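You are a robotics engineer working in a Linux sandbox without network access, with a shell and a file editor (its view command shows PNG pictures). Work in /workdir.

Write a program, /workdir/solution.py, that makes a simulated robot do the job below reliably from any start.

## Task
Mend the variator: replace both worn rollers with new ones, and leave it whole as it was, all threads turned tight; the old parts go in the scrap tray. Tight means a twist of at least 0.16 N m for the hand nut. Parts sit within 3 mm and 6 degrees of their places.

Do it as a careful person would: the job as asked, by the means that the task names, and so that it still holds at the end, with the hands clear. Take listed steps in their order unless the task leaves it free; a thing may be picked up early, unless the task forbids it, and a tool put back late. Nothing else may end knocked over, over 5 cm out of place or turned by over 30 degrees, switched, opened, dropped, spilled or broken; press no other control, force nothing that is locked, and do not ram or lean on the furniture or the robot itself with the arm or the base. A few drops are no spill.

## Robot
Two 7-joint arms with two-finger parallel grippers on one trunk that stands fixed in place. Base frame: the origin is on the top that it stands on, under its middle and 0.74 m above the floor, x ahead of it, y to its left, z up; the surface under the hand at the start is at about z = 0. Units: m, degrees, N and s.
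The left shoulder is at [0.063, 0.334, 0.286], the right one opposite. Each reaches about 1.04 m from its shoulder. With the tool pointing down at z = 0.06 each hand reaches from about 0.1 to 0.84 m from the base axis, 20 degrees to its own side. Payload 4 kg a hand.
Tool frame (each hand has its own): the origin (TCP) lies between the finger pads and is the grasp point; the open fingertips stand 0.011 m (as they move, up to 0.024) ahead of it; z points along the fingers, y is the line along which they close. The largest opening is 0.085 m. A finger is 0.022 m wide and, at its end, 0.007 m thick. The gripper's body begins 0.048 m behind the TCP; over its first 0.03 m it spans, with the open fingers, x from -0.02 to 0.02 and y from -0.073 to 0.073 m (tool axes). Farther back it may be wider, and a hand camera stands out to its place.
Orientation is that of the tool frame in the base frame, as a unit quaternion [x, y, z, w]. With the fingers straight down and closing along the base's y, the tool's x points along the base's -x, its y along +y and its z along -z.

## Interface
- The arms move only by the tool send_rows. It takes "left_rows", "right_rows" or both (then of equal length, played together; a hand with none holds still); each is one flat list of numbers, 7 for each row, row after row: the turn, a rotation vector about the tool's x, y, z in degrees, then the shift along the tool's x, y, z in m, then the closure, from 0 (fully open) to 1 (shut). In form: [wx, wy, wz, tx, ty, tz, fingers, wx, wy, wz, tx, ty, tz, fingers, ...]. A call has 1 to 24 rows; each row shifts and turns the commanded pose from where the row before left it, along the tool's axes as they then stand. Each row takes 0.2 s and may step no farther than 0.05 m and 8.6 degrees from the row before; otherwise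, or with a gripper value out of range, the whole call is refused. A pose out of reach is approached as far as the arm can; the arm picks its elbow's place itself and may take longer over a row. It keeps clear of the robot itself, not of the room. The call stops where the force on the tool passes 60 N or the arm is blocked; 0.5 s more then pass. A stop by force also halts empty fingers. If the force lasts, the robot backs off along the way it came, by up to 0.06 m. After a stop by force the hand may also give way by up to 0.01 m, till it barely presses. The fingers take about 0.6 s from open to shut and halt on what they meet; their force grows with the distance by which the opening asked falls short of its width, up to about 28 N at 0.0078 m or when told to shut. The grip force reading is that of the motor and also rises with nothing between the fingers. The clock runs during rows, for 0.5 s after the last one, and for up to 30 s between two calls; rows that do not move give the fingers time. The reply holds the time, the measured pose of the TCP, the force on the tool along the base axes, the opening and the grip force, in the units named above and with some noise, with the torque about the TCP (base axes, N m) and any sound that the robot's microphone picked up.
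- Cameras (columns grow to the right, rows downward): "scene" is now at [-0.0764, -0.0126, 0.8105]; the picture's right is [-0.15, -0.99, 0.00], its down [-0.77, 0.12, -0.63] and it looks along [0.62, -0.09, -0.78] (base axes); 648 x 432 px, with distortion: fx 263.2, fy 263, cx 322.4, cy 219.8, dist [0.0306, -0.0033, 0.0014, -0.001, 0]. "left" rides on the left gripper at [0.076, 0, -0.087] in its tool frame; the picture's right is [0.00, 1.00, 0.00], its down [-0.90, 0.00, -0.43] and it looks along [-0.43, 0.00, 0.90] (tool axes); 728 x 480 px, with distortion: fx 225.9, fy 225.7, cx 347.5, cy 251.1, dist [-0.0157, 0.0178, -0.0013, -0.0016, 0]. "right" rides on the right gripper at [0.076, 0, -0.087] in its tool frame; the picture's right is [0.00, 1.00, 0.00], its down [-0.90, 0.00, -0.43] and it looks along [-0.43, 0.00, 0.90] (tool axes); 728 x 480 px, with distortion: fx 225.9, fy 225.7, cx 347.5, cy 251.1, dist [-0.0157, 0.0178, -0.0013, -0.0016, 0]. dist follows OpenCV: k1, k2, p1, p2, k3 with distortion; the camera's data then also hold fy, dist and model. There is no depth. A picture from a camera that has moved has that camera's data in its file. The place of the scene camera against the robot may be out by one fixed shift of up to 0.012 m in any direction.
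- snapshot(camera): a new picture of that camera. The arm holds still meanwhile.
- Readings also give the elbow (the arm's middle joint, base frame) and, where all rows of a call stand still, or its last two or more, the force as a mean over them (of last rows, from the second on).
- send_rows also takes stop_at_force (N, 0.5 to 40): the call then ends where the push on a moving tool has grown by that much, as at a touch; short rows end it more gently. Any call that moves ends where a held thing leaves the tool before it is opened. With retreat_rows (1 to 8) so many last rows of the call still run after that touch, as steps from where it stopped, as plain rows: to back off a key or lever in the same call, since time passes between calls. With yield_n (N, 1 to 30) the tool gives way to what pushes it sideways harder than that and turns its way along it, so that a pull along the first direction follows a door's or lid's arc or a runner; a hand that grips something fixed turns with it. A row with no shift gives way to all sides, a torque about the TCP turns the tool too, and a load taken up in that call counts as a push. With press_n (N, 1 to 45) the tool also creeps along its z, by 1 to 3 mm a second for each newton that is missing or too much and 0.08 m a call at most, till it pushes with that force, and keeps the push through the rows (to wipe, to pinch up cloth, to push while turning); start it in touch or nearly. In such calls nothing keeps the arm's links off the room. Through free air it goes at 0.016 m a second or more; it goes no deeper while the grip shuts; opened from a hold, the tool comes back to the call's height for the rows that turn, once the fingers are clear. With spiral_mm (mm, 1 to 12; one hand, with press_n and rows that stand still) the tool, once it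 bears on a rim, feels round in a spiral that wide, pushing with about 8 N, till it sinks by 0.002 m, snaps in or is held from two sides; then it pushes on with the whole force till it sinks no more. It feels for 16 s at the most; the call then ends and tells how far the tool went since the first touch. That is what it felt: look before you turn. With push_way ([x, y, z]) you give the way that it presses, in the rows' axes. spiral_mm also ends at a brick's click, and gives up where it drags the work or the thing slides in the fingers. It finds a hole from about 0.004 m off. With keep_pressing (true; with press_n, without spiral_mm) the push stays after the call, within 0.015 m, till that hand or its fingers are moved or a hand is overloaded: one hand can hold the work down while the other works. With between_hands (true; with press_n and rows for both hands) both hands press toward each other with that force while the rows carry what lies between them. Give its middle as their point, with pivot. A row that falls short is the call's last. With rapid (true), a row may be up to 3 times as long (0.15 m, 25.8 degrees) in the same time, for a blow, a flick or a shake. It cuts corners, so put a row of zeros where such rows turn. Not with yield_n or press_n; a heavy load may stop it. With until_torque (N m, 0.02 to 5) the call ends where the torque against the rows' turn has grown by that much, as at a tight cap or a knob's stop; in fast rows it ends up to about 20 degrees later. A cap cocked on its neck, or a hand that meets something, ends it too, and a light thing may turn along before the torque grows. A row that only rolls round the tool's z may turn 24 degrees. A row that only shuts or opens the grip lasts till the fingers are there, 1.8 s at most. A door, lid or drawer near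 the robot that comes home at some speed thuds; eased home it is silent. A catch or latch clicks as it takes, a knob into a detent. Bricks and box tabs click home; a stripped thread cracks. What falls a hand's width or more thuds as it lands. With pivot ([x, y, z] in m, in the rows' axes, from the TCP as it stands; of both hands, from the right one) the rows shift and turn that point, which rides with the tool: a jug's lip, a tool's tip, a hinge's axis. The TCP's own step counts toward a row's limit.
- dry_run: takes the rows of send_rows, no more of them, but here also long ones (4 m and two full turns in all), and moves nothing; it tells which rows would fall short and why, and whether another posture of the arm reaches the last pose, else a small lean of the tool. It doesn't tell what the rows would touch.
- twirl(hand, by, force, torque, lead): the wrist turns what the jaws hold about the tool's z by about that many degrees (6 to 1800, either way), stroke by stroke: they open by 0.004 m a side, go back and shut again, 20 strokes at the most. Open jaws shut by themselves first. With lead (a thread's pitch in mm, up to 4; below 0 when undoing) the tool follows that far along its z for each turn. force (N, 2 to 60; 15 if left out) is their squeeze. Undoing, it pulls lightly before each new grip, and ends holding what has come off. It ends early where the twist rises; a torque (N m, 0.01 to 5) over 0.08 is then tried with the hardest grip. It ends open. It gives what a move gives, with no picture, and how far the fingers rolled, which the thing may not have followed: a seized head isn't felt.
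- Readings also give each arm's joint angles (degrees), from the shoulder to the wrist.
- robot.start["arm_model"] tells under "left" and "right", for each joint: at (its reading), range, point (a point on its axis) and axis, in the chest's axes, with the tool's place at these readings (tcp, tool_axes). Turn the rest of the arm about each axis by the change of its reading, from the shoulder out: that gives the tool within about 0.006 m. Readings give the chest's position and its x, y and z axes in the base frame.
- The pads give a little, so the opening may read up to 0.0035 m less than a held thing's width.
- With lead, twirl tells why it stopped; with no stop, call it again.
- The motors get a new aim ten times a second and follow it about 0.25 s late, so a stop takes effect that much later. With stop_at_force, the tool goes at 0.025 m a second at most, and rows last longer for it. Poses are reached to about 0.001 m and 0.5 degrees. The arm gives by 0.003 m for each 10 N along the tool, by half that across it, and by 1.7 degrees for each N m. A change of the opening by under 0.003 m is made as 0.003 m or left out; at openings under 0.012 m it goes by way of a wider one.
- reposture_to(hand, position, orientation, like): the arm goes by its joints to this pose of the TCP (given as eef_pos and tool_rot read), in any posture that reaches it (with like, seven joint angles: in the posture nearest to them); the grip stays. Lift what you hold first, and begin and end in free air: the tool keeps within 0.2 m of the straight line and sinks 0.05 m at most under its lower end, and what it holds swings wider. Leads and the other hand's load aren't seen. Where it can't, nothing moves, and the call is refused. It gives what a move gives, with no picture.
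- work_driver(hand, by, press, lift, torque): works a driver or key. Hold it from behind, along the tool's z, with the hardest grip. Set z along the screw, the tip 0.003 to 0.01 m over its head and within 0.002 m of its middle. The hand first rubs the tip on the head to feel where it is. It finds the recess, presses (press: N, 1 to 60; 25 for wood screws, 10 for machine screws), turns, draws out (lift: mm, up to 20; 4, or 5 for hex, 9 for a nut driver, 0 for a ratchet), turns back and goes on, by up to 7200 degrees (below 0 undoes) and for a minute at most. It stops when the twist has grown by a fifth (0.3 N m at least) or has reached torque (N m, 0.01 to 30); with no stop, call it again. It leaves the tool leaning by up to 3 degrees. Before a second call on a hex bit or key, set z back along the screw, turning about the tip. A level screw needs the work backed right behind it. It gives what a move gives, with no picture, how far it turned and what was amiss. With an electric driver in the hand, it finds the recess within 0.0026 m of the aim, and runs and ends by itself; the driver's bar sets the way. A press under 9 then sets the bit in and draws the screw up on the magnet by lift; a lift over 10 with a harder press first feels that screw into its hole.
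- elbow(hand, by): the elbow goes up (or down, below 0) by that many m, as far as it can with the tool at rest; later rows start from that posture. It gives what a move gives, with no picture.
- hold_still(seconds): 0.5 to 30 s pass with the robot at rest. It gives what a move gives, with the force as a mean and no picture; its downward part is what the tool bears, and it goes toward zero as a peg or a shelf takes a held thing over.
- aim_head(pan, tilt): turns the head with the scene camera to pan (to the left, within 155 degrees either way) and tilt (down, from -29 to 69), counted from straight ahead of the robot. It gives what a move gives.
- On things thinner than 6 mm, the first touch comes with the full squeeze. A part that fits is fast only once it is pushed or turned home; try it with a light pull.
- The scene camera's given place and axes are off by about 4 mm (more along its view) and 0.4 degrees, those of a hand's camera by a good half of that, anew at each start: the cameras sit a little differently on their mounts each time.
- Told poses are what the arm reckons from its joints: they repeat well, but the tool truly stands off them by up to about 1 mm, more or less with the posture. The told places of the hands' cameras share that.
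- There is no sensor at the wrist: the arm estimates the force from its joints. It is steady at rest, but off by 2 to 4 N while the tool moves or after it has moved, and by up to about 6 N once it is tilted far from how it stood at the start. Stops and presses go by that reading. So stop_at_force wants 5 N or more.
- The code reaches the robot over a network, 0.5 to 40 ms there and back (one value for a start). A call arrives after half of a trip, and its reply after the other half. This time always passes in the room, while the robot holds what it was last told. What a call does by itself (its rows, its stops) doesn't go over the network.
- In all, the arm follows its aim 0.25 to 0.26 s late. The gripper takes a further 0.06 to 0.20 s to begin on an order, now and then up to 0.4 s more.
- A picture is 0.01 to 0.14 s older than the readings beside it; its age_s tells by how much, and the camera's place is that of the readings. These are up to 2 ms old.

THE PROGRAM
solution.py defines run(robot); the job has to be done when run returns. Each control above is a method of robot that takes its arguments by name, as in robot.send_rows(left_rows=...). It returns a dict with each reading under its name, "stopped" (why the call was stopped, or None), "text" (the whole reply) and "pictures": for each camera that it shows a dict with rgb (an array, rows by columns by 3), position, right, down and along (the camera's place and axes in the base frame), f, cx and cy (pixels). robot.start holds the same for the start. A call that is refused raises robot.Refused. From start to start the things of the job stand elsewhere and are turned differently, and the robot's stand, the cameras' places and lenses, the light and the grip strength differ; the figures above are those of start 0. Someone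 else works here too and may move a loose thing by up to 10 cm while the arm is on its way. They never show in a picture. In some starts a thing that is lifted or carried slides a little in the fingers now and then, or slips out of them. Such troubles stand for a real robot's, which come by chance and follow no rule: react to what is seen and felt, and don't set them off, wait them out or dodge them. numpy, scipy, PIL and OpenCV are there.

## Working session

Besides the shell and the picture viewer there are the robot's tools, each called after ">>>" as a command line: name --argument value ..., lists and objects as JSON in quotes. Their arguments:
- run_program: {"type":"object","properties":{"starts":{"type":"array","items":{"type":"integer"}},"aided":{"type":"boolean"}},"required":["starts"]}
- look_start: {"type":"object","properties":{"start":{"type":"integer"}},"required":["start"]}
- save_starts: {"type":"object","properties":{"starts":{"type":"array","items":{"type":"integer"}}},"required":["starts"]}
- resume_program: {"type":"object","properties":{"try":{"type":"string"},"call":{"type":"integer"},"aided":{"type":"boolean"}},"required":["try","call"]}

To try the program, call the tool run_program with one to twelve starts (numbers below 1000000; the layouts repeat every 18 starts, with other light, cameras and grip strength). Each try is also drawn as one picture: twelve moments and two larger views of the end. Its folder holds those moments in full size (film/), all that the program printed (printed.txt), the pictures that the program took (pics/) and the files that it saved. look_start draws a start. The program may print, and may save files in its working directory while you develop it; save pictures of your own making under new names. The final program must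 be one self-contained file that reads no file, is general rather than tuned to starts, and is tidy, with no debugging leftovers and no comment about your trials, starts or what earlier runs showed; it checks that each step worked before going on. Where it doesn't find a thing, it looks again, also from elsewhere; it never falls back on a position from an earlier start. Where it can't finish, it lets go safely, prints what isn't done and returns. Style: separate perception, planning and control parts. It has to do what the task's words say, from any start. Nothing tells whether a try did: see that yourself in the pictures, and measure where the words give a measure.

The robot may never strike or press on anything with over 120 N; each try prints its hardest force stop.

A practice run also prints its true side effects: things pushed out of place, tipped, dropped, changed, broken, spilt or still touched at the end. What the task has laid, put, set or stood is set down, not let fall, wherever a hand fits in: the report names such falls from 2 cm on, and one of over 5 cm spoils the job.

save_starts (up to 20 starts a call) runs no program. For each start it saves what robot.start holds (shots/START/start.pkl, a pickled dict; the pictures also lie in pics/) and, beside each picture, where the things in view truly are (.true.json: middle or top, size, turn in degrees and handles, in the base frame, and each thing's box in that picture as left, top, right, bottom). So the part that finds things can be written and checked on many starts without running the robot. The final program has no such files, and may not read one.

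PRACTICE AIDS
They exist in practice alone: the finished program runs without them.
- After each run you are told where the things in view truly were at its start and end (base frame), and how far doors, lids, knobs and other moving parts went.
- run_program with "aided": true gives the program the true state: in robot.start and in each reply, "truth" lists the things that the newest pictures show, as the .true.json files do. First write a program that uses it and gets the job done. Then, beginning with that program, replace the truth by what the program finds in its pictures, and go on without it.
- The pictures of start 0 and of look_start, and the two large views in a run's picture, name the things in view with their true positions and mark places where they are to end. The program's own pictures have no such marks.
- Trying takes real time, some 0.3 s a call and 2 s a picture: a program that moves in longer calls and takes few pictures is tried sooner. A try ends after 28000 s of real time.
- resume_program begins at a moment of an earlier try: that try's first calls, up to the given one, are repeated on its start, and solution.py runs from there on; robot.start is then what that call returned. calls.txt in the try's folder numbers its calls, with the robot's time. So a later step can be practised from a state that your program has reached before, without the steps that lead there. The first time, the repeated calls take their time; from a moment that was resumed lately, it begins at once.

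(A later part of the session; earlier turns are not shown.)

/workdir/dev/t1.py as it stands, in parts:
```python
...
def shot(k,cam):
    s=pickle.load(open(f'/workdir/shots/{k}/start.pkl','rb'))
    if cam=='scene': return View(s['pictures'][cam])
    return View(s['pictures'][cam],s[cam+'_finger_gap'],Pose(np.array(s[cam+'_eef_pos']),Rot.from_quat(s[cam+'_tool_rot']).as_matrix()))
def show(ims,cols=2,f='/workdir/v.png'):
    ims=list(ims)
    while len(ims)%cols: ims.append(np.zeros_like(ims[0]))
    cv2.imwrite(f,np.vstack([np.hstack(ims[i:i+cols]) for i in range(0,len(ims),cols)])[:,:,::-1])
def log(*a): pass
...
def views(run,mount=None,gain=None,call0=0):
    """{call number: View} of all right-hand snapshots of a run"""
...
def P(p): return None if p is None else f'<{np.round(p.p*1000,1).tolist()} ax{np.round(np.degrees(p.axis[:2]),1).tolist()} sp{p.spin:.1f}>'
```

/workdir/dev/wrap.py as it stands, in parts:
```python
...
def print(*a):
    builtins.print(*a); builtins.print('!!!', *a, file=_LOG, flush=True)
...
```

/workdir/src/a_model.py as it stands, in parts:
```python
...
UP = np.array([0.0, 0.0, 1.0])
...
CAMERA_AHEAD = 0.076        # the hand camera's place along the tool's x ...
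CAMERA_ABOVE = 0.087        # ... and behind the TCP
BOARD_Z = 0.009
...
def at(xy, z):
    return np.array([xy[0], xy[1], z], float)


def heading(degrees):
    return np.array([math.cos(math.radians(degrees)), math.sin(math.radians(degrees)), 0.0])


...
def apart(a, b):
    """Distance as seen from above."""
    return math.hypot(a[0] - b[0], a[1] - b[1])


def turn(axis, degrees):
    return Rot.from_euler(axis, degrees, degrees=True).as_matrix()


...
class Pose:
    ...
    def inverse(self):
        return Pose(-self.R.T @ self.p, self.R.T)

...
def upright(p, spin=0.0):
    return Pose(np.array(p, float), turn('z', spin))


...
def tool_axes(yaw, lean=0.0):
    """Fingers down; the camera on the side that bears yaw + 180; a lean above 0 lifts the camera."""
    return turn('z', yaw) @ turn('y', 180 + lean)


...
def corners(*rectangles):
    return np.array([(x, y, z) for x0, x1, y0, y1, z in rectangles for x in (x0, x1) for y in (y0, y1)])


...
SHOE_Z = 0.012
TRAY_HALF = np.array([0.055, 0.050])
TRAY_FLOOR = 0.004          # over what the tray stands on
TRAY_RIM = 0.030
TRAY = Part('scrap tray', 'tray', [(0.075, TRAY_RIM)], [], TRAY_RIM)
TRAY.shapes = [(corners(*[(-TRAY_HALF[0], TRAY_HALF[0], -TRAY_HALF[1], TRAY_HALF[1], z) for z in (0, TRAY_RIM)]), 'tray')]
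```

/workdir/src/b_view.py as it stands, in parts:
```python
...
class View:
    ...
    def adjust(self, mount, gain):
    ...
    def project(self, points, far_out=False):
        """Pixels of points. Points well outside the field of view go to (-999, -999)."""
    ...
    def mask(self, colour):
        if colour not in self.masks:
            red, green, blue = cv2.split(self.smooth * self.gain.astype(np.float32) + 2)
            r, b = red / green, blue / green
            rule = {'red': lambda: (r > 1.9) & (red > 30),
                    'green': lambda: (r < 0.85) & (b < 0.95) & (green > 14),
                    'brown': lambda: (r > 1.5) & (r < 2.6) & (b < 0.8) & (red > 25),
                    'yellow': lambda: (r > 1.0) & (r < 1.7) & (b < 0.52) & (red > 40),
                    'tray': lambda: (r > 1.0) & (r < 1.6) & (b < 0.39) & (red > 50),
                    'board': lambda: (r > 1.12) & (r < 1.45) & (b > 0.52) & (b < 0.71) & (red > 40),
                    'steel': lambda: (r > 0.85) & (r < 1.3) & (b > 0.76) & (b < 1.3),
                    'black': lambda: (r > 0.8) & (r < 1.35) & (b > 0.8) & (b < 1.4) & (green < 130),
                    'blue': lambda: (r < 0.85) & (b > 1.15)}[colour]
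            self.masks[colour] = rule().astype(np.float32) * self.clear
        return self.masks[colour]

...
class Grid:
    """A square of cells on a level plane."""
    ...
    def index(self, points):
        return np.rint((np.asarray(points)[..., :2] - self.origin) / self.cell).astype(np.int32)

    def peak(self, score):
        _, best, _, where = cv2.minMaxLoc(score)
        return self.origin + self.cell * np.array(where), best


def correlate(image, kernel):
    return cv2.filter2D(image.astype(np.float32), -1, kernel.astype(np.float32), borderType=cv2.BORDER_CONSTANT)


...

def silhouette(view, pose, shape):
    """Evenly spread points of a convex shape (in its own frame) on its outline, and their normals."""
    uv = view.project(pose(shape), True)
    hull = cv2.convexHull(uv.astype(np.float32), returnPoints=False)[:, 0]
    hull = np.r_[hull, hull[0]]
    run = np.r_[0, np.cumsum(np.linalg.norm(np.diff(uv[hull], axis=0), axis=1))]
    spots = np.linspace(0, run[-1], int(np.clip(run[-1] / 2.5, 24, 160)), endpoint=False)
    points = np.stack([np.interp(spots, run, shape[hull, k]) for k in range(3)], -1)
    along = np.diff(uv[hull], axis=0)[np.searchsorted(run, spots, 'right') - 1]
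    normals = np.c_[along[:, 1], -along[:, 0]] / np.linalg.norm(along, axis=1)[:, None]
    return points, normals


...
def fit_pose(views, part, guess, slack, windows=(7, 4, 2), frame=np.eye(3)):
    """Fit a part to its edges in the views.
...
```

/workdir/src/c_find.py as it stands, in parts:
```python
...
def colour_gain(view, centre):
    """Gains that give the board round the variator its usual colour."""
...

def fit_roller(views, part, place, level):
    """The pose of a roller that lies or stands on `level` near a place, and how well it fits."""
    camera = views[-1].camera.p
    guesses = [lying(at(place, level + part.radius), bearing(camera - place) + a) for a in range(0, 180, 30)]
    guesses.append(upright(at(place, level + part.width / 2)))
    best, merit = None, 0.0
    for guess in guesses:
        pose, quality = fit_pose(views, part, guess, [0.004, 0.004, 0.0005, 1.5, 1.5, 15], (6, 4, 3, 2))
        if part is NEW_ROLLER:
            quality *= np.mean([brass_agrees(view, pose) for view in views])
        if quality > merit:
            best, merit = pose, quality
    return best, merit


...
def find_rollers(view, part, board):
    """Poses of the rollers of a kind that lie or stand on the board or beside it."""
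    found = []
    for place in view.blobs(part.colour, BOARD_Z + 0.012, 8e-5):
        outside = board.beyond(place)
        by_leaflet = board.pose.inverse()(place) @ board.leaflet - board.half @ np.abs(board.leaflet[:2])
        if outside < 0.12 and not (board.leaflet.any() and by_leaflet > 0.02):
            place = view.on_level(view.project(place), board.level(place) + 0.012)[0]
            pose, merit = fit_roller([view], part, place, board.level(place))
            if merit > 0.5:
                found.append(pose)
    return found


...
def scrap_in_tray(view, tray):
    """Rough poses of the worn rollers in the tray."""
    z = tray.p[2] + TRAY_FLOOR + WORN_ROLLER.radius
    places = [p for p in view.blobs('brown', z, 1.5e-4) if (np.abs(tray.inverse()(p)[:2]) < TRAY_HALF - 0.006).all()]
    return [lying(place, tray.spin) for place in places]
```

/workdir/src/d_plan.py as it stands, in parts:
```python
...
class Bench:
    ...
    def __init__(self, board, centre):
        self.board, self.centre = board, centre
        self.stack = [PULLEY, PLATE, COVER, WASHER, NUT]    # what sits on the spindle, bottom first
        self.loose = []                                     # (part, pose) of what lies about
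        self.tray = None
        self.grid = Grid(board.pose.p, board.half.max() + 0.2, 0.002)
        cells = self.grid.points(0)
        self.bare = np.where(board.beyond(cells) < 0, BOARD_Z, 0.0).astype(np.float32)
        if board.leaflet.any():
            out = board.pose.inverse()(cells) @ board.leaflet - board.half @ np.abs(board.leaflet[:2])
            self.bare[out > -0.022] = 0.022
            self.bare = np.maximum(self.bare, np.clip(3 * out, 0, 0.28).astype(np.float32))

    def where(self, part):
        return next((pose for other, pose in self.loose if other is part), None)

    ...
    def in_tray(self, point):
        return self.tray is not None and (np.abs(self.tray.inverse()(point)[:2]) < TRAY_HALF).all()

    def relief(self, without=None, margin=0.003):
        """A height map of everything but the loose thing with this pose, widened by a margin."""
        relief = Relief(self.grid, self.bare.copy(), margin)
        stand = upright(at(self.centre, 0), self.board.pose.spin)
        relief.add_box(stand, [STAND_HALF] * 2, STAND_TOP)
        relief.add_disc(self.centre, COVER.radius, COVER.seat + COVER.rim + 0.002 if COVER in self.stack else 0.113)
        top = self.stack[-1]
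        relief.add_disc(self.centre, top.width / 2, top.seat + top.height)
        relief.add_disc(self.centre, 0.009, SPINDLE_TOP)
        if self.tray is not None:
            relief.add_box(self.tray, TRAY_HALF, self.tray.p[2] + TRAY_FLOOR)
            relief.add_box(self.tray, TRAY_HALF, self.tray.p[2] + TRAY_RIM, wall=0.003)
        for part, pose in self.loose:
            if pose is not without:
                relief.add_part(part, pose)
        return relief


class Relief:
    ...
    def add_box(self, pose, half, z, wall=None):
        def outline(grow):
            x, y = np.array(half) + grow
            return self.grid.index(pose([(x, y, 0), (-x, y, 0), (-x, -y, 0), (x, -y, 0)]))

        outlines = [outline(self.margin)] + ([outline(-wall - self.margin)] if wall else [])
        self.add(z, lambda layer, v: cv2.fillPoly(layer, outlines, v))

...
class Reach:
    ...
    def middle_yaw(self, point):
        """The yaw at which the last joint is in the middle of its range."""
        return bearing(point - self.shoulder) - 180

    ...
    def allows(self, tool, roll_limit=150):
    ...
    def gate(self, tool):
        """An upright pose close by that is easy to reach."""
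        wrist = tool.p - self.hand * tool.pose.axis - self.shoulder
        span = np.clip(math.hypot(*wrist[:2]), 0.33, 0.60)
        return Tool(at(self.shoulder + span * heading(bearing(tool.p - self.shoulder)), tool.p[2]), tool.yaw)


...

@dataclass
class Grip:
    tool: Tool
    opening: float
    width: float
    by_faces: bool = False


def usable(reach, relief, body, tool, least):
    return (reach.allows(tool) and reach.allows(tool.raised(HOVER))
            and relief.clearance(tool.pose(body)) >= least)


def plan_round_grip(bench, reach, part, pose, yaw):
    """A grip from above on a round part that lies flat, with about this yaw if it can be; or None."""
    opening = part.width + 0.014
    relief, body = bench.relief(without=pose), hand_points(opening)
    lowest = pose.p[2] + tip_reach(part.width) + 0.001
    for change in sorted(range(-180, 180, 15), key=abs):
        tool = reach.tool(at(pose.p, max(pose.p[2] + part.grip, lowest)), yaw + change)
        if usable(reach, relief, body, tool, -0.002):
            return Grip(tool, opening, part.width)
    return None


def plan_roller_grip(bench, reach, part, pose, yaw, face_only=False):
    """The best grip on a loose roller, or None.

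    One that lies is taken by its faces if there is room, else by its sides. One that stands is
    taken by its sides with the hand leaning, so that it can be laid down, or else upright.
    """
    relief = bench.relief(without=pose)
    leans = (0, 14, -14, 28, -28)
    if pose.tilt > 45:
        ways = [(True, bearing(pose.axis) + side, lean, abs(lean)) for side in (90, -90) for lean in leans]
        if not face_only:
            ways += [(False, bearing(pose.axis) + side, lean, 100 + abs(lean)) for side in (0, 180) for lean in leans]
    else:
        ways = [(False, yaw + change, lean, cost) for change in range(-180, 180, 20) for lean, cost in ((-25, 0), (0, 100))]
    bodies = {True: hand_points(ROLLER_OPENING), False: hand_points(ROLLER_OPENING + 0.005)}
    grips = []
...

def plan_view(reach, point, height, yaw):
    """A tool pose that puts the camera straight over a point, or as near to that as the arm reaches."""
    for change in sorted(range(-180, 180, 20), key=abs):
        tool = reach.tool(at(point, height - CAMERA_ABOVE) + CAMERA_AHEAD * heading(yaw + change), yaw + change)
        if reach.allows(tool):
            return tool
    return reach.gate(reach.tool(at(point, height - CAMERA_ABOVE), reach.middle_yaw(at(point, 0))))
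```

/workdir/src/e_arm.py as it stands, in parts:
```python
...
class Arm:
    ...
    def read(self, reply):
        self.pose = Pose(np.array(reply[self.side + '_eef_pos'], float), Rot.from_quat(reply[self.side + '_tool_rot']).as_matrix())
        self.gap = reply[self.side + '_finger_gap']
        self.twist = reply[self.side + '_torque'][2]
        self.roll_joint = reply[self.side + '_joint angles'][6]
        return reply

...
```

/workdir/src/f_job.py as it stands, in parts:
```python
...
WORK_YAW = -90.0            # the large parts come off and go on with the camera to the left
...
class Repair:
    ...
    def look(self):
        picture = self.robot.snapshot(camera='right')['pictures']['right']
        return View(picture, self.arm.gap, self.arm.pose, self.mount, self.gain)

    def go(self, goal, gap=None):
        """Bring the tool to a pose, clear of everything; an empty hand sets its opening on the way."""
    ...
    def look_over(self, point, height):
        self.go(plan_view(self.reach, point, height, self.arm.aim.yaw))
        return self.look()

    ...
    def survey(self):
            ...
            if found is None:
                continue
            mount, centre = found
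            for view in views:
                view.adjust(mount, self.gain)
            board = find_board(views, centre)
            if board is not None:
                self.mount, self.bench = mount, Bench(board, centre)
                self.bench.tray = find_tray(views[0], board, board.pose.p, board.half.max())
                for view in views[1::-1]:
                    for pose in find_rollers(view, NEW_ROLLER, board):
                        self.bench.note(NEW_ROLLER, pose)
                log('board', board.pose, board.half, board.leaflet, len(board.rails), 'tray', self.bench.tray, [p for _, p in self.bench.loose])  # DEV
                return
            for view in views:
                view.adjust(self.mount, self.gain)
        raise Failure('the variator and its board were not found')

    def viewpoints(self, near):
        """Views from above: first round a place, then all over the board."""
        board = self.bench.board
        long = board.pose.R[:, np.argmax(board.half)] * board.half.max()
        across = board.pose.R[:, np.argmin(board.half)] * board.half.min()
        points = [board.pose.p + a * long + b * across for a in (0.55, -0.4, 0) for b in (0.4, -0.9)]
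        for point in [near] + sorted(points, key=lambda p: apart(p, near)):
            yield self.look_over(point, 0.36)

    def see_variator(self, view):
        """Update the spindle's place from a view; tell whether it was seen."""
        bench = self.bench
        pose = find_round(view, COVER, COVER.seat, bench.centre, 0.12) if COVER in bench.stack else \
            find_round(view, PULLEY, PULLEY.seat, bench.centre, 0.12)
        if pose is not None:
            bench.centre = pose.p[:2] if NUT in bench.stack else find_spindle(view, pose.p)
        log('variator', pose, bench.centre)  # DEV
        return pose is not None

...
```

View /workdir/v1.png

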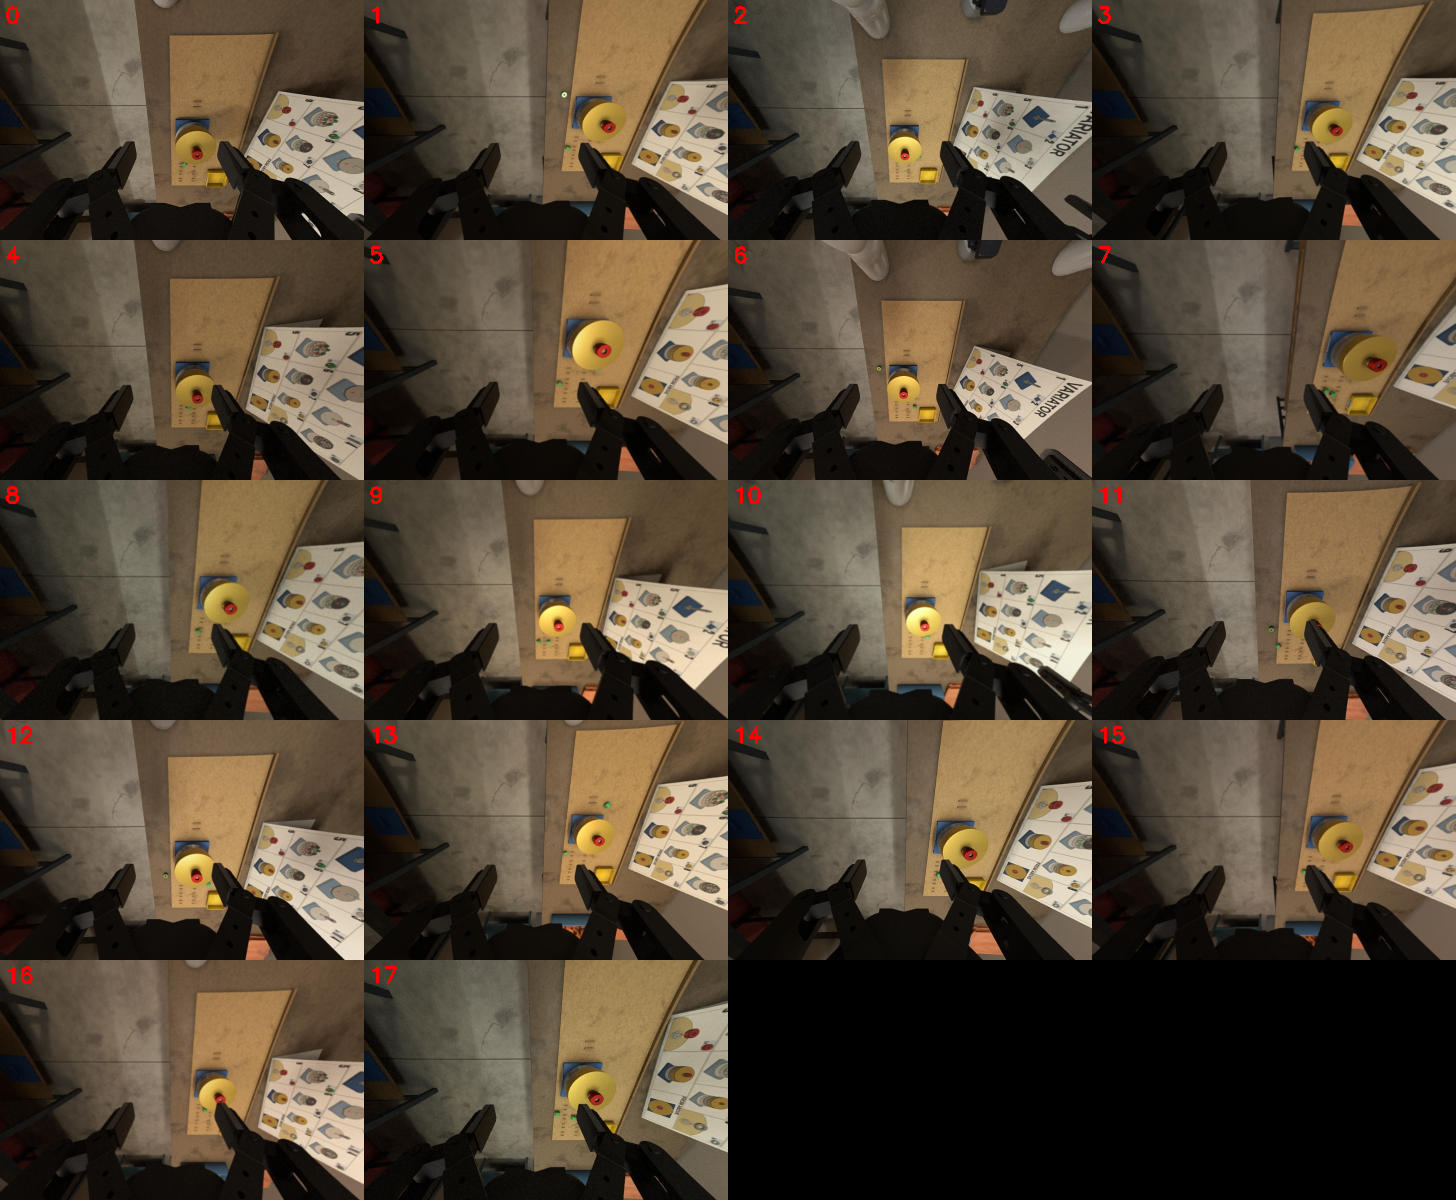

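```bash
cd /workdir; cat > /tmp/a.py <<'EOF'
exec(open('/workdir/dev/t1.py').read())
V=views('013')
def stats(v,pts):
    uv=v.project(pts); ok=v.read(v.clear,uv)>0.9
    c=(v.read(v.smooth,uv)*v.gain+2)[ok]
    if len(c)<10: return '-'
    r,b=c[:,0]/c[:,1],c[:,2]/c[:,1]
    q=lambda x:np.round(np.percentile(x,[5,50,95]),2).tolist()
    return f'r{q(r)} b{q(b)} G{np.percentile(c[:,1],[5,50,95]).round().tolist()}'
def rect(x0,x1,y0,y1,z):
    x,y=np.meshgrid(np.linspace(x0,x1,40),np.linspace(y0,y1,20)); return np.stack([x,y,x*0+z],-1)
L=[(f'013-{k}',V[k],0.52) for k in (3,5,7,9,77,79)]
for k in (0,2,5,7,8,9,10,11,15):
    v=shot(k,'right'); cx=0.47 if k in (5,13) else 0.52
    v.adjust(np.zeros(6),colour_gain(v,(cx,-0.23))); L.append((k,v,cx))
for k,v,cx in L:
    print(k,'board',stats(v,rect(cx-0.33,cx-0.15,-0.3,-0.03,0.009)),'| table',stats(v,rect(cx-0.33,cx+0.3,-0.38,-0.335,0)))
for k in (3,7,77,79): print(k,'tray',stats(V[k],rect(0.745,0.835,-0.12,-0.04,0.039)))
ims=[]
for k in (3,5,7,9,77,79):
    v=V[k]; c=v.smooth*v.gain+2; w=np.log(c[...,0]/c[...,2])
    ims.append(np.dstack([np.clip((w-0.2)/1.2*255,0,255).astype(np.uint8)]*3))
show(ims,2,'/workdir/v1.png')
EOF
python /tmp/a.py
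```

```text
013-3 board r[1.27, 1.29, 1.36] b[0.6, 0.62, 0.63] G[94.0, 108.0, 117.0] | table r[1.21, 1.24, 1.3] b[0.42, 0.73, 0.76] G[65.0, 84.0, 140.0]
013-5 board r[1.26, 1.29, 1.35] b[0.6, 0.62, 0.63] G[97.0, 111.0, 117.0] | table r[1.23, 1.27, 1.31] b[0.68, 0.72, 0.75] G[59.0, 66.0, 90.0]
013-7 board r[1.26, 1.32, 1.38] b[0.59, 0.61, 0.63] G[84.0, 97.0, 114.0] | table r[1.21, 1.23, 1.26] b[0.71, 0.74, 0.76] G[70.0, 78.0, 88.0]
013-9 board r[1.27, 1.29, 1.35] b[0.6, 0.62, 0.63] G[93.0, 111.0, 121.0] | table r[1.2, 1.22, 1.25] b[0.73, 0.75, 0.77] G[81.0, 89.0, 93.0]
013-77 board - | table r[1.19, 1.22, 1.24] b[0.73, 0.75, 0.77] G[89.0, 96.0, 102.0]
013-79 board r[1.25, 1.31, 1.35] b[0.38, 0.61, 0.64] G[62.0, 95.0, 113.0] | table r[1.04, 1.22, 1.24] b[0.73, 0.75, 0.82] G[68.0, 90.0, 98.0]
0 board r[1.27, 1.29, 1.32] b[0.61, 0.62, 0.63] G[107.0, 114.0, 120.0] | table r[1.22, 1.24, 1.27] b[0.72, 0.73, 0.75] G[72.0, 83.0, 91.0]
2 board r[1.27, 1.29, 1.33] b[0.62, 0.63, 0.65] G[111.0, 140.0, 150.0] | table r[1.21, 1.24, 1.25] b[0.73, 0.75, 0.78] G[84.0, 102.0, 110.0]
5 board r[1.27, 1.28, 1.31] b[0.62, 0.63, 0.63] G[116.0, 130.0, 135.0] | table r[1.21, 1.23, 1.25] b[0.73, 0.75, 0.78] G[77.0, 89.0, 94.0]
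7 board r[1.27, 1.28, 1.3] b[0.62, 0.63, 0.63] G[101.0, 109.0, 114.0] | table r[1.19, 1.21, 1.23] b[0.73, 0.75, 0.77] G[72.0, 80.0, 85.0]
8 board r[1.27, 1.29, 1.31] b[0.61, 0.62, 0.64] G[112.0, 120.0, 127.0] | table r[1.21, 1.24, 1.27] b[0.72, 0.75, 0.78] G[78.0, 89.0, 95.0]
9 board r[1.28, 1.3, 1.32] b[0.62, 0.62, 0.64] G[126.0, 137.0, 146.0] | table r[1.22, 1.24, 1.26] b[0.72, 0.74, 0.76] G[74.0, 97.0, 106.0]
10 board r[1.27, 1.28, 1.29] b[0.62, 0.63, 0.65] G[152.0, 162.0, 170.0] | table r[1.21, 1.24, 1.25] b[0.73, 0.74, 0.77] G[98.0, 117.0, 124.0]
11 board r[1.27, 1.29, 1.31] b[0.61, 0.63, 0.64] G[110.0, 118.0, 125.0] | table r[1.18, 1.22, 1.24] b[0.72, 0.75, 0.77] G[80.0, 88.0, 94.0]
15 board r[1.27, 1.29, 1.3] b[0.62, 0.63, 0.63] G[118.0, 125.0, 131.0] | table r[1.2, 1.22, 1.24] b[0.73, 0.75, 0.77] G[82.0, 92.0, 95.0]
3 tray r[1.24, 1.26, 1.41] b[0.06, 0.3, 0.37] G[63.0, 137.0, 166.0]
7 tray r[1.25, 1.27, 1.41] b[0.06, 0.21, 0.3] G[63.0, 126.0, 153.0]
77 tray r[1.25, 1.34, 1.85] b[0.11, 0.28, 0.47] G[20.0, 101.0, 128.0]
79 tray r[1.22, 1.25, 1.28] b[0.32, 0.37, 0.44] G[94.0, 143.0, 164.0]
```

View /workdir/v1.png

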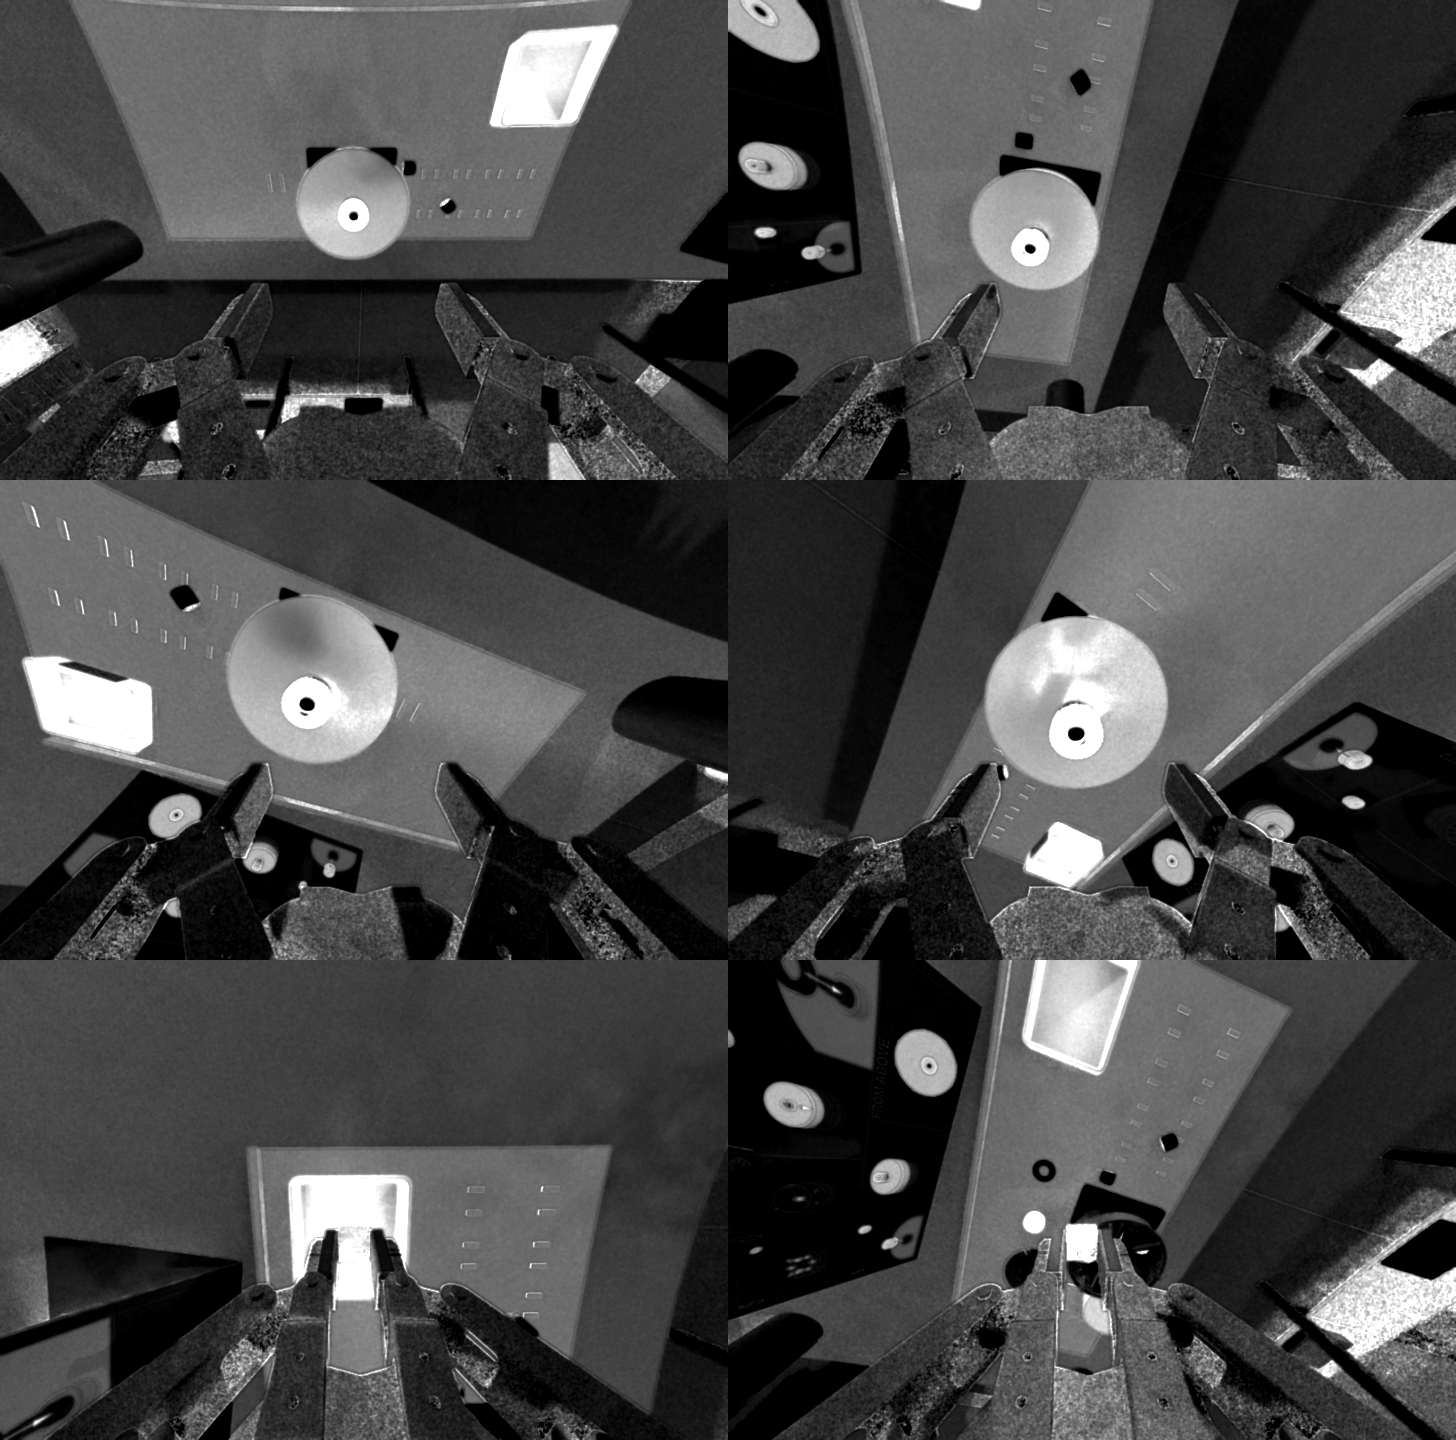

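```bash
cd /workdir; python - <<'EOF'
import re
def sub(f,a,b):
    s=open(f).read(); assert s.count(a)==1,(f,a,s.count(a)); open(f,'w').write(s.replace(a,b))
open('dev/ed.py','w').write('''def sub(f,a,b):
    f='/workdir/src/'+[x for x in __import__('os').listdir('/workdir/src') if x.startswith(f+'_')][0]
    s=open(f).read(); assert s.count(a)==1,(f,a,s.count(a)); open(f,'w').write(s.replace(a,b))
def between(f,a,b,new):
    """replace from the start of a up to (not including) b"""
    f='/workdir/src/'+[x for x in __import__('os').listdir('/workdir/src') if x.startswith(f+'_')][0]
    s=open(f).read(); assert s.count(a)==1,(f,a,s.count(a)); i=s.index(a); j=s.index(b,i+1) if b else len(s); open(f,'w').write(s[:i]+new+s[j:])
''')
exec(open('dev/ed.py').read())
between('a',"TRAY_HALF =",None,'''BOARD_HALF = np.array([0.350, 0.165])
TRAY_HALF = np.array([0.055, 0.050])
TRAY_FLOOR = 0.004          # over what the tray stands on
TRAY_RIM = 0.030


@dataclass
class Box:
    """A rectangular thing. Its origin is the middle of its underside."""
    colour: str
    half: np.ndarray
    height: float

    def __post_init__(self):
        x, y = self.half
        self.shapes = [(corners((-x, x, -y, y, 0), (-x, x, -y, y, self.height)), self.colour)]

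    def beyond(self, points):
        """How far points, in the box's own frame, lie outside it as seen from above; below 0 inside."""
        return (np.abs(points[..., :2]) - self.half).max(-1)


BOARD = Box('board', BOARD_HALF, BOARD_Z)
TRAY = Box('yellow', TRAY_HALF, TRAY_RIM)
''')
sub('a',"BOARD_HALF = np.array([0.350, 0.165])\nTRAY_HALF = np.array([0.055, 0.050])\n","")
sub('a',"Box('board', BOARD_HALF, BOARD_Z)","Box('board', np.array([0.350, 0.165]), BOARD_Z)")
sub('a',"Box('yellow', TRAY_HALF, TRAY_RIM)","Box('yellow', np.array([0.055, 0.050]), 0.030)")
sub('a',"TRAY_FLOOR = 0.004          # over what the tray stands on\nTRAY_RIM = 0.030\n","TRAY_FLOOR = 0.004          # over what the tray stands on\n")
sub('b',"""                    'tray': lambda: (r > 1.0) & (r < 1.6) & (b < 0.39) & (red > 50),\n""","")
sub('b',"(b > 0.52) & (b < 0.71) & (red > 40)","(b > 0.52) & (b < 0.675) & (red > 40)")
sub('b',"def silhouette(",'''def spot_box(views, box, base, middle, half):
    """Look in a square for a box at the height `base`: its colour inside its upper edge, and not outside."""
    cell, size = box.half.min() / 20, float(np.linalg.norm(box.half))
    grid = Grid(middle, half + size, cell)
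    coloured = seen = 0
    for view in views:
        uv = view.project(grid.points(base + box.height))
        coloured, seen = coloured + view.read(view.mask(box.colour), uv), seen + view.read(view.clear, uv)
    evidence = (2 * coloured - seen) / np.maximum(seen, 1)
    spots = Grid((0, 0), size + 6 * cell, cell).points(0)
    found = []
    for spin in range(-90, 90, 3):
        beyond = box.beyond(spots @ turn('z', spin))
        scores = [sign * correlate(evidence, band) / np.maximum(correlate(np.minimum(seen, 1), band), 0.45 * band.sum())
                  for sign, band in ((1, (beyond < 0) & (beyond > -5 * cell)), (-1, (beyond > 0) & (beyond < 4 * cell)))]
        xy, score = grid.peak((scores[0] + scores[1]) / 2)
        found.append((upright(at(xy, base), spin), score))
    return max(found, key=lambda f: f[1])


def silhouette(''')
between('c',"@dataclass\nclass Board:","def fit_roller(",'''@dataclass
class Board:
    """The work board: its pose, the cells with small rails on it, and the side where the leaflet stands."""
    pose: Pose
    rails: np.ndarray
    leaflet: np.ndarray

    def beyond(self, points):
        return BOARD.beyond(self.pose.inverse()(points))

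    def toward_leaflet(self, points):
        """How far points lie past the board's edge on the leaflet's side."""
        if not self.leaflet.any():
            return np.full(np.shape(points)[:-1], -1.0)
        return self.pose.inverse()(points) @ self.leaflet - BOARD.half @ np.abs(self.leaflet[:2])

    def level(self, point):
        return BOARD_Z if self.beyond(at(point, 0)) < 0 else 0.0


def find_board(views, centre):
    """The board that the variator stands on, or None. The first view has to be one from above."""
    guess, score = spot_box(views, BOARD, 0.0, centre, 0.3)
    log('board score', score)  # DEV
    if score < 0.4:
        return None
    pose, _ = fit_pose(views, BOARD, guess, [0.01, 0.01, 0.0001, 0.01, 0.01, 2])
    board, view = Board(pose, np.zeros((0, 3)), np.zeros(3)), views[0]
    cells = Grid(pose.p, 0.45, 0.002).points(BOARD_Z)
    uv, outside = view.project(cells), board.beyond(cells)
    grey = np.log(view.read(view.smooth, uv).sum(2) + 10)
    wood = cv2.erode(view.read(view.mask('board'), uv), np.ones((3, 3)))
    lines = cv2.morphologyEx(grey, cv2.MORPH_BLACKHAT, np.ones((5, 5), np.uint8))
    board.rails = cells[(lines > 0.13) & (cv2.dilate(wood, np.ones((5, 5))) > 0.5) & (outside < -0.01)]
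    paper = np.zeros(outside.shape, bool)
    for view in views:
        uv = view.project(cells)
        green = view.read(view.smooth, uv)[..., 1]
        usual = np.median(green[(view.read(view.mask('board'), uv) > 0.5) & (outside < 0)])
        paper |= (view.read(view.mask('steel'), uv) > 0.5) & (green > usual)
    paper = pose.inverse()(cells[paper & (outside > 0) & (outside < 0.055)])
    sides = [(k, sign) for k in (0, 1) for sign in (1, -1)]
    counts = [(sign * paper[:, k] > BOARD.half[k]).sum() for k, sign in sides]
    log('paper', counts)  # DEV
    if max(counts) > 100:
        k, sign = sides[int(np.argmax(counts))]
        board.leaflet[k] = sign
    return board


def find_tray(view, board, middle, half):
    """The pose of the scrap tray's underside within a square, or None."""
    guess, score = spot_box([view], TRAY, BOARD_Z, middle, half)
    log('tray score', score)  # DEV
    if score < 0.65 or board.beyond(guess.p) > 0.1 or board.toward_leaflet(guess.p) > 0:
        return None
    guess = upright(at(guess.p, board.level(guess.p)), guess.spin)
    return fit_pose([view], TRAY, guess, [0.004, 0.004, 0.001, 0.3, 0.3, 6])[0]


''')
sub('c',"""        outside = board.beyond(place)
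        by_leaflet = board.pose.inverse()(place) @ board.leaflet - board.half @ np.abs(board.leaflet[:2])
        if outside < 0.12 and not (board.leaflet.any() and by_leaflet > 0.02):
""","""        if board.beyond(place) < 0.12 and board.toward_leaflet(place) < 0.02:
""")
sub('c',"(np.abs(tray.inverse()(p)[:2]) < TRAY_HALF - 0.006).all()]","TRAY.beyond(tray.inverse()(p)) < -0.006]")
between('d',"        self.grid = Grid(board.pose.p","    def where(",'''        self.grid = Grid(board.pose.p, BOARD.half.max() + 0.2, 0.002)
        cells = self.grid.points(0)
        out = board.toward_leaflet(cells)
        lip_and_leaflet = np.where(out > -0.022, np.clip(3 * out, 0.022, 0.28), 0.0)
        self.bare = np.maximum(np.where(board.beyond(cells) < 0, BOARD_Z, 0.0), lip_and_leaflet).astype(np.float32)

''')
sub('d',"(np.abs(self.tray.inverse()(point)[:2]) < TRAY_HALF).all()","TRAY.beyond(self.tray.inverse()(point)) < 0")
sub('d',"relief.add_box(self.tray, TRAY_HALF, self.tray.p[2] + TRAY_FLOOR)","relief.add_box(self.tray, TRAY.half, self.tray.p[2] + TRAY_FLOOR)")
sub('d',"relief.add_box(self.tray, TRAY_HALF, self.tray.p[2] + TRAY_RIM, wall=0.003)","relief.add_box(self.tray, TRAY.half, self.tray.p[2] + TRAY.height, wall=0.003)")
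between('d',"def plan_view(",None,'''def plan_view(reach, point, height, yaw):
    """A tool pose that puts the camera straight over a point, or else has it look there at a slant."""
    for lean, change in itertools.product((0, 15, 30), sorted(range(-180, 180, 20), key=abs)):
        camera = np.array([CAMERA_AHEAD, 0, -CAMERA_ABOVE])
        tool = reach.tool(at(point, 0) - tool_axes(yaw + change, lean) @ (camera - height * UP * -1 * -1 + 2 * height * UP), yaw + change, lean)
        if reach.allows(tool):
            return tool
    return reach.gate(reach.tool(at(point, height - CAMERA_ABOVE), reach.middle_yaw(at(point, 0))))
''')
between('d',"        camera = np.array([CAMERA_AHEAD","        if reach.allows(tool):\n            return tool\n    return reach.gate",'''        sight = tool_axes(yaw + change, lean) @ [CAMERA_AHEAD, 0, height - CAMERA_ABOVE]
        tool = reach.tool(at(point, 0) - sight, yaw + change, lean)
''')
sub('f',"find_tray(views[0], board, board.pose.p, board.half.max())","find_tray(views[0], board, board.pose.p, BOARD.half.max())")
sub('f',"board.pose, board.half, board.leaflet","board.pose, board.leaflet")
between('f',"    def viewpoints(","    def see_variator(",'''    def viewpoints(self, near):
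        """Views from above: first of a place, then all along the board from both sides."""
        yield self.look_over(near, 0.30)
        board = self.bench.board.pose
        points = sorted((board((x, 0, 0)) for x in (-0.17, 0.14)), key=lambda p: apart(p, near))
        for yaw, point in zip((WORK_YAW, WORK_YAW, WORK_YAW - 180, WORK_YAW - 180), points + points[::-1]):
            self.go(plan_view(self.reach, point + (0.05 if yaw == WORK_YAW else 0.12) * heading(WORK_YAW), 0.36, yaw))
            yield self.look()

''')
EOF
grep -n "TRAY_HALF\|TRAY_RIM\|board.half" src/*.py
cat > /tmp/a.py <<'EOF'
exec(open('/workdir/dev/t1.py').read())
import time
log=print
V=views('013')
t=time.time(); b=find_board([V[k] for k in (3,5,7,9)],(0.519,-0.229)); print(P(b.pose),b.leaflet,len(b.rails),time.time()-t)
for k in V:
    t=time.time(); print(k,P(find_tray(V[k],b,b.pose.p,0.35)),P(find_tray(V[k],b,(0.76,-0.1),0.13)),round(time.time()-t,2))
EOF
python /tmp/a.py
```

```text
board score 0.6110372467780518
paper [np.int64(0), np.int64(0), np.int64(1176), np.int64(0)]
<[518.4, -154.1, -0.0] ax[0.0, -0.0] sp-0.2> [0. 1. 0.] 544 1.3154819011688232
tray score 0.7372487388462032
tray score 0.7255084533360989
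3 <[789.7, -80.9, 8.0] ax[0.2, 0.0] sp-0.2> <[789.7, -80.9, 8.1] ax[0.2, 0.0] sp-0.2> 3.89
tray score 0.5248822716375556
tray score 0.510976220399726
5 None None 3.96
tray score 0.537423417317995
tray score 0.5470432596910341
7 None None 3.57
tray score 0.5961615484497402
tray score 0.597317648368943
9 None None 3.39
tray score 0.6150325034646152
tray score 0.617980964899751
11 None None 3.59
tray score 0.8007514015663826
tray score 0.7888280360977032
40 <[766.7, -78.9, 9.1] ax[-0.0, 0.0] sp1.2> <[767.3, -78.4, 9.0] ax[0.0, 0.0] sp2.0> 3.81
tray score 0.7942511879845364
tray score 0.8258221574331741
50 <[766.6, -78.6, 9.1] ax[-0.0, 0.0] sp1.9> <[767.3, -78.3, 9.0] ax[0.0, 0.0] sp1.8> 3.2
tray score 0.8186128082528609
tray score 0.8307598506712517
60 <[759.7, -73.4, 8.9] ax[0.0, -0.0] sp-88.9> <[771.0, -78.3, 9.3] ax[-0.0, 0.0] sp1.0> 3.34
tray score 0.4144696366431736
tray score 0.3033948520531401
70 None None 3.82
tray score 0.8716185895006712
tray score 0.8843216774651044
77 <[788.4, -79.5, 8.1] ax[-0.0, -0.0] sp-0.3> <[788.4, -79.5, 8.1] ax[-0.0, -0.0] sp-0.3> 4.11
tray score 0.9071602420773937
tray score 0.920851200873946
79 <[793.0, -80.0, 8.4] ax[-0.0, 0.0] sp-0.1> <[793.0, -80.0, 8.4] ax[-0.0, 0.0] sp-0.1> 4.14
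tray score 0.7951515956209322
tray score 0.7848032538169436
81 <[778.4, -80.3, 9.0] ax[-0.0, 0.0] sp-0.8> <[777.5, -80.4, 9.0] ax[-0.0, 0.0] sp-0.9> 3.43
tray score 0.4208945463482803
tray score 0.3047743758745121
83 None None 3.87
tray score 0.3692540452267263
tray score 0.30669778583986557
85 None None 3.75
tray score 0.39126013200274523
tray score 0.0
87 None None 3.27
tray score 0.4231632932274903
tray score 0.0
89 None None 3.2
tray score 0.49565264568236717
tray score 0.0
91 None None 3.25
```

```bash
cd /workdir; python - <<'EOF'
exec(open('dev/ed.py').read())
sub('b',"""    cell, size = box.half.min() / 20, float(np.linalg.norm(box.half))""","""    cell, size = box.half.max() / box.steps, float(np.linalg.norm(box.half))""")
sub('b',"box.half.max() / box.steps","math.sqrt(box.half.max()) / 65")
sub('b',"grid.points(base + box.height))","grid.points(base + 0.6 * box.height))")
sub('b',"for spin in range(-90, 90, 3):","for spin in np.arange(-90, 90, math.degrees(2.5 * cell / size)):")
sub('b',"(beyond > -5 * cell)), (-1, (beyond > 0) & (beyond < 4 * cell))","(beyond > -5 * cell)), (-1, (beyond > cell) & (beyond < 5 * cell))")
between('c',"def find_tray(","def fit_roller(",'''def find_tray(view, board, middle, half):
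    """The pose of the scrap tray's underside within a square, or None."""
    guess, score = spot_box([view], TRAY, BOARD_Z, middle, half)
    if score < 0.55 or board.beyond(guess.p) > 0.1 or board.toward_leaflet(guess.p) > 0:
        return None
    guesses = [upright(at(guess.p, board.level(guess.p)), guess.spin + a) for a in (0, 90)]
    fits = [fit_pose([view], TRAY, guess, [0.008, 0.008, 0.0005, 0.2, 0.2, 8], (14, 8, 4, 3, 2)) for guess in guesses]
    pose, quality = max(fits, key=lambda fit: fit[1])
    log('tray score', score, quality)  # DEV
    return pose if quality > 0.5 else None


''')
EOF
cat > /tmp/a.py <<'EOF'
exec(open('/workdir/dev/t1.py').read())
import time
def log(*a): print('   ',*[round(x,2) if isinstance(x,float) else x for x in a],end=' ')
V=views('013')
t=time.time(); b=find_board([V[k] for k in (3,5,7,9)],(0.519,-0.229)); print(P(b.pose),b.leaflet,len(b.rails),time.time()-t)
for k in V:
    t=time.time(); print(k,P(find_tray(V[k],b,b.pose.p,0.35)),round(time.time()-t,2))
EOF
python /tmp/a.py; nproc; uptime
```

```text
    board score 0.75     paper [np.int64(0), np.int64(0), np.int64(1344), np.int64(0)] <[518.1, -152.4, 0.0] ax[0.0, -0.0] sp0.2> [0. 1. 0.] 556 0.7702815532684326
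    tray score 0.82 0.64 3 <[793.5, -86.2, 9.0] ax[0.0, 0.0] sp89.8> 0.34
5 None 0.31
    tray score 0.65 0.48 7 None 0.34
    tray score 0.78 0.6 9 <[792.4, -78.5, 9.0] ax[0.0, -0.0] sp0.0> 0.33
    tray score 0.79 0.57 11 <[792.7, -79.5, 9.0] ax[0.0, 0.0] sp-0.6> 0.32
    tray score 0.93 0.61 40 <[791.1, -78.9, 9.0] ax[0.0, -0.0] sp-0.2> 0.31
    tray score 0.93 0.64 50 <[791.4, -76.9, 9.0] ax[0.0, -0.0] sp0.1> 0.32
    tray score 0.94 0.66 60 <[791.4, -79.2, 9.0] ax[0.0, 0.0] sp-0.1> 0.31
70 None 0.29
    tray score 0.94 0.94 77 <[788.4, -79.4, 8.6] ax[0.0, -0.0] sp-0.3> 0.31
    tray score 0.94 0.97 79 <[793.0, -80.1, 8.8] ax[-0.0, 0.0] sp-0.1> 0.3
    tray score 0.81 0.48 81 None 0.31
83 None 0.29
85 None 0.29
87 None 0.32
    tray score 0.6 0.17 89 None 0.33
    tray score 0.61 0.2 91 None 0.34
2
 01:46:41 up  1:43,  0 users,  load average: 0.58, 0.26, 0.09
```

```bash
cd /workdir; cat > /tmp/a.py <<'EOF'
exec(open('/workdir/dev/t1.py').read())
V=views('013')
def draw(v,items,box=None,s=3):
    im=cv2.resize(v.rgb,None,fx=s,fy=s,interpolation=cv2.INTER_CUBIC)
    for part,pose,col in items:
        pts,_=silhouette(v,pose,part.shapes[0][0])
        for u in v.project(pose(pts)): cv2.circle(im,tuple(np.rint((u+0.5)*s-0.5).astype(int).tolist()),1,col,-1)
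    return im
ims=[]
for k in (3,7,9,77):
    v=V[k]; t=upright((0.7895,-0.0795,0.009)); im=draw(v,[(TRAY,t,(255,0,0)),(BOARD,upright((0.5195,-0.1545,0)),(0,0,255))])
    u=(v.project(t.p)*3).astype(int); u=np.clip(u,(330,280),(728*3-330,480*3-280))
    ims.append(im[u[1]-280:u[1]+280,u[0]-330:u[0]+330])
show(ims,2,'/workdir/v1.png')
EOF
python /tmp/a.py
```

```text
(no output)
```

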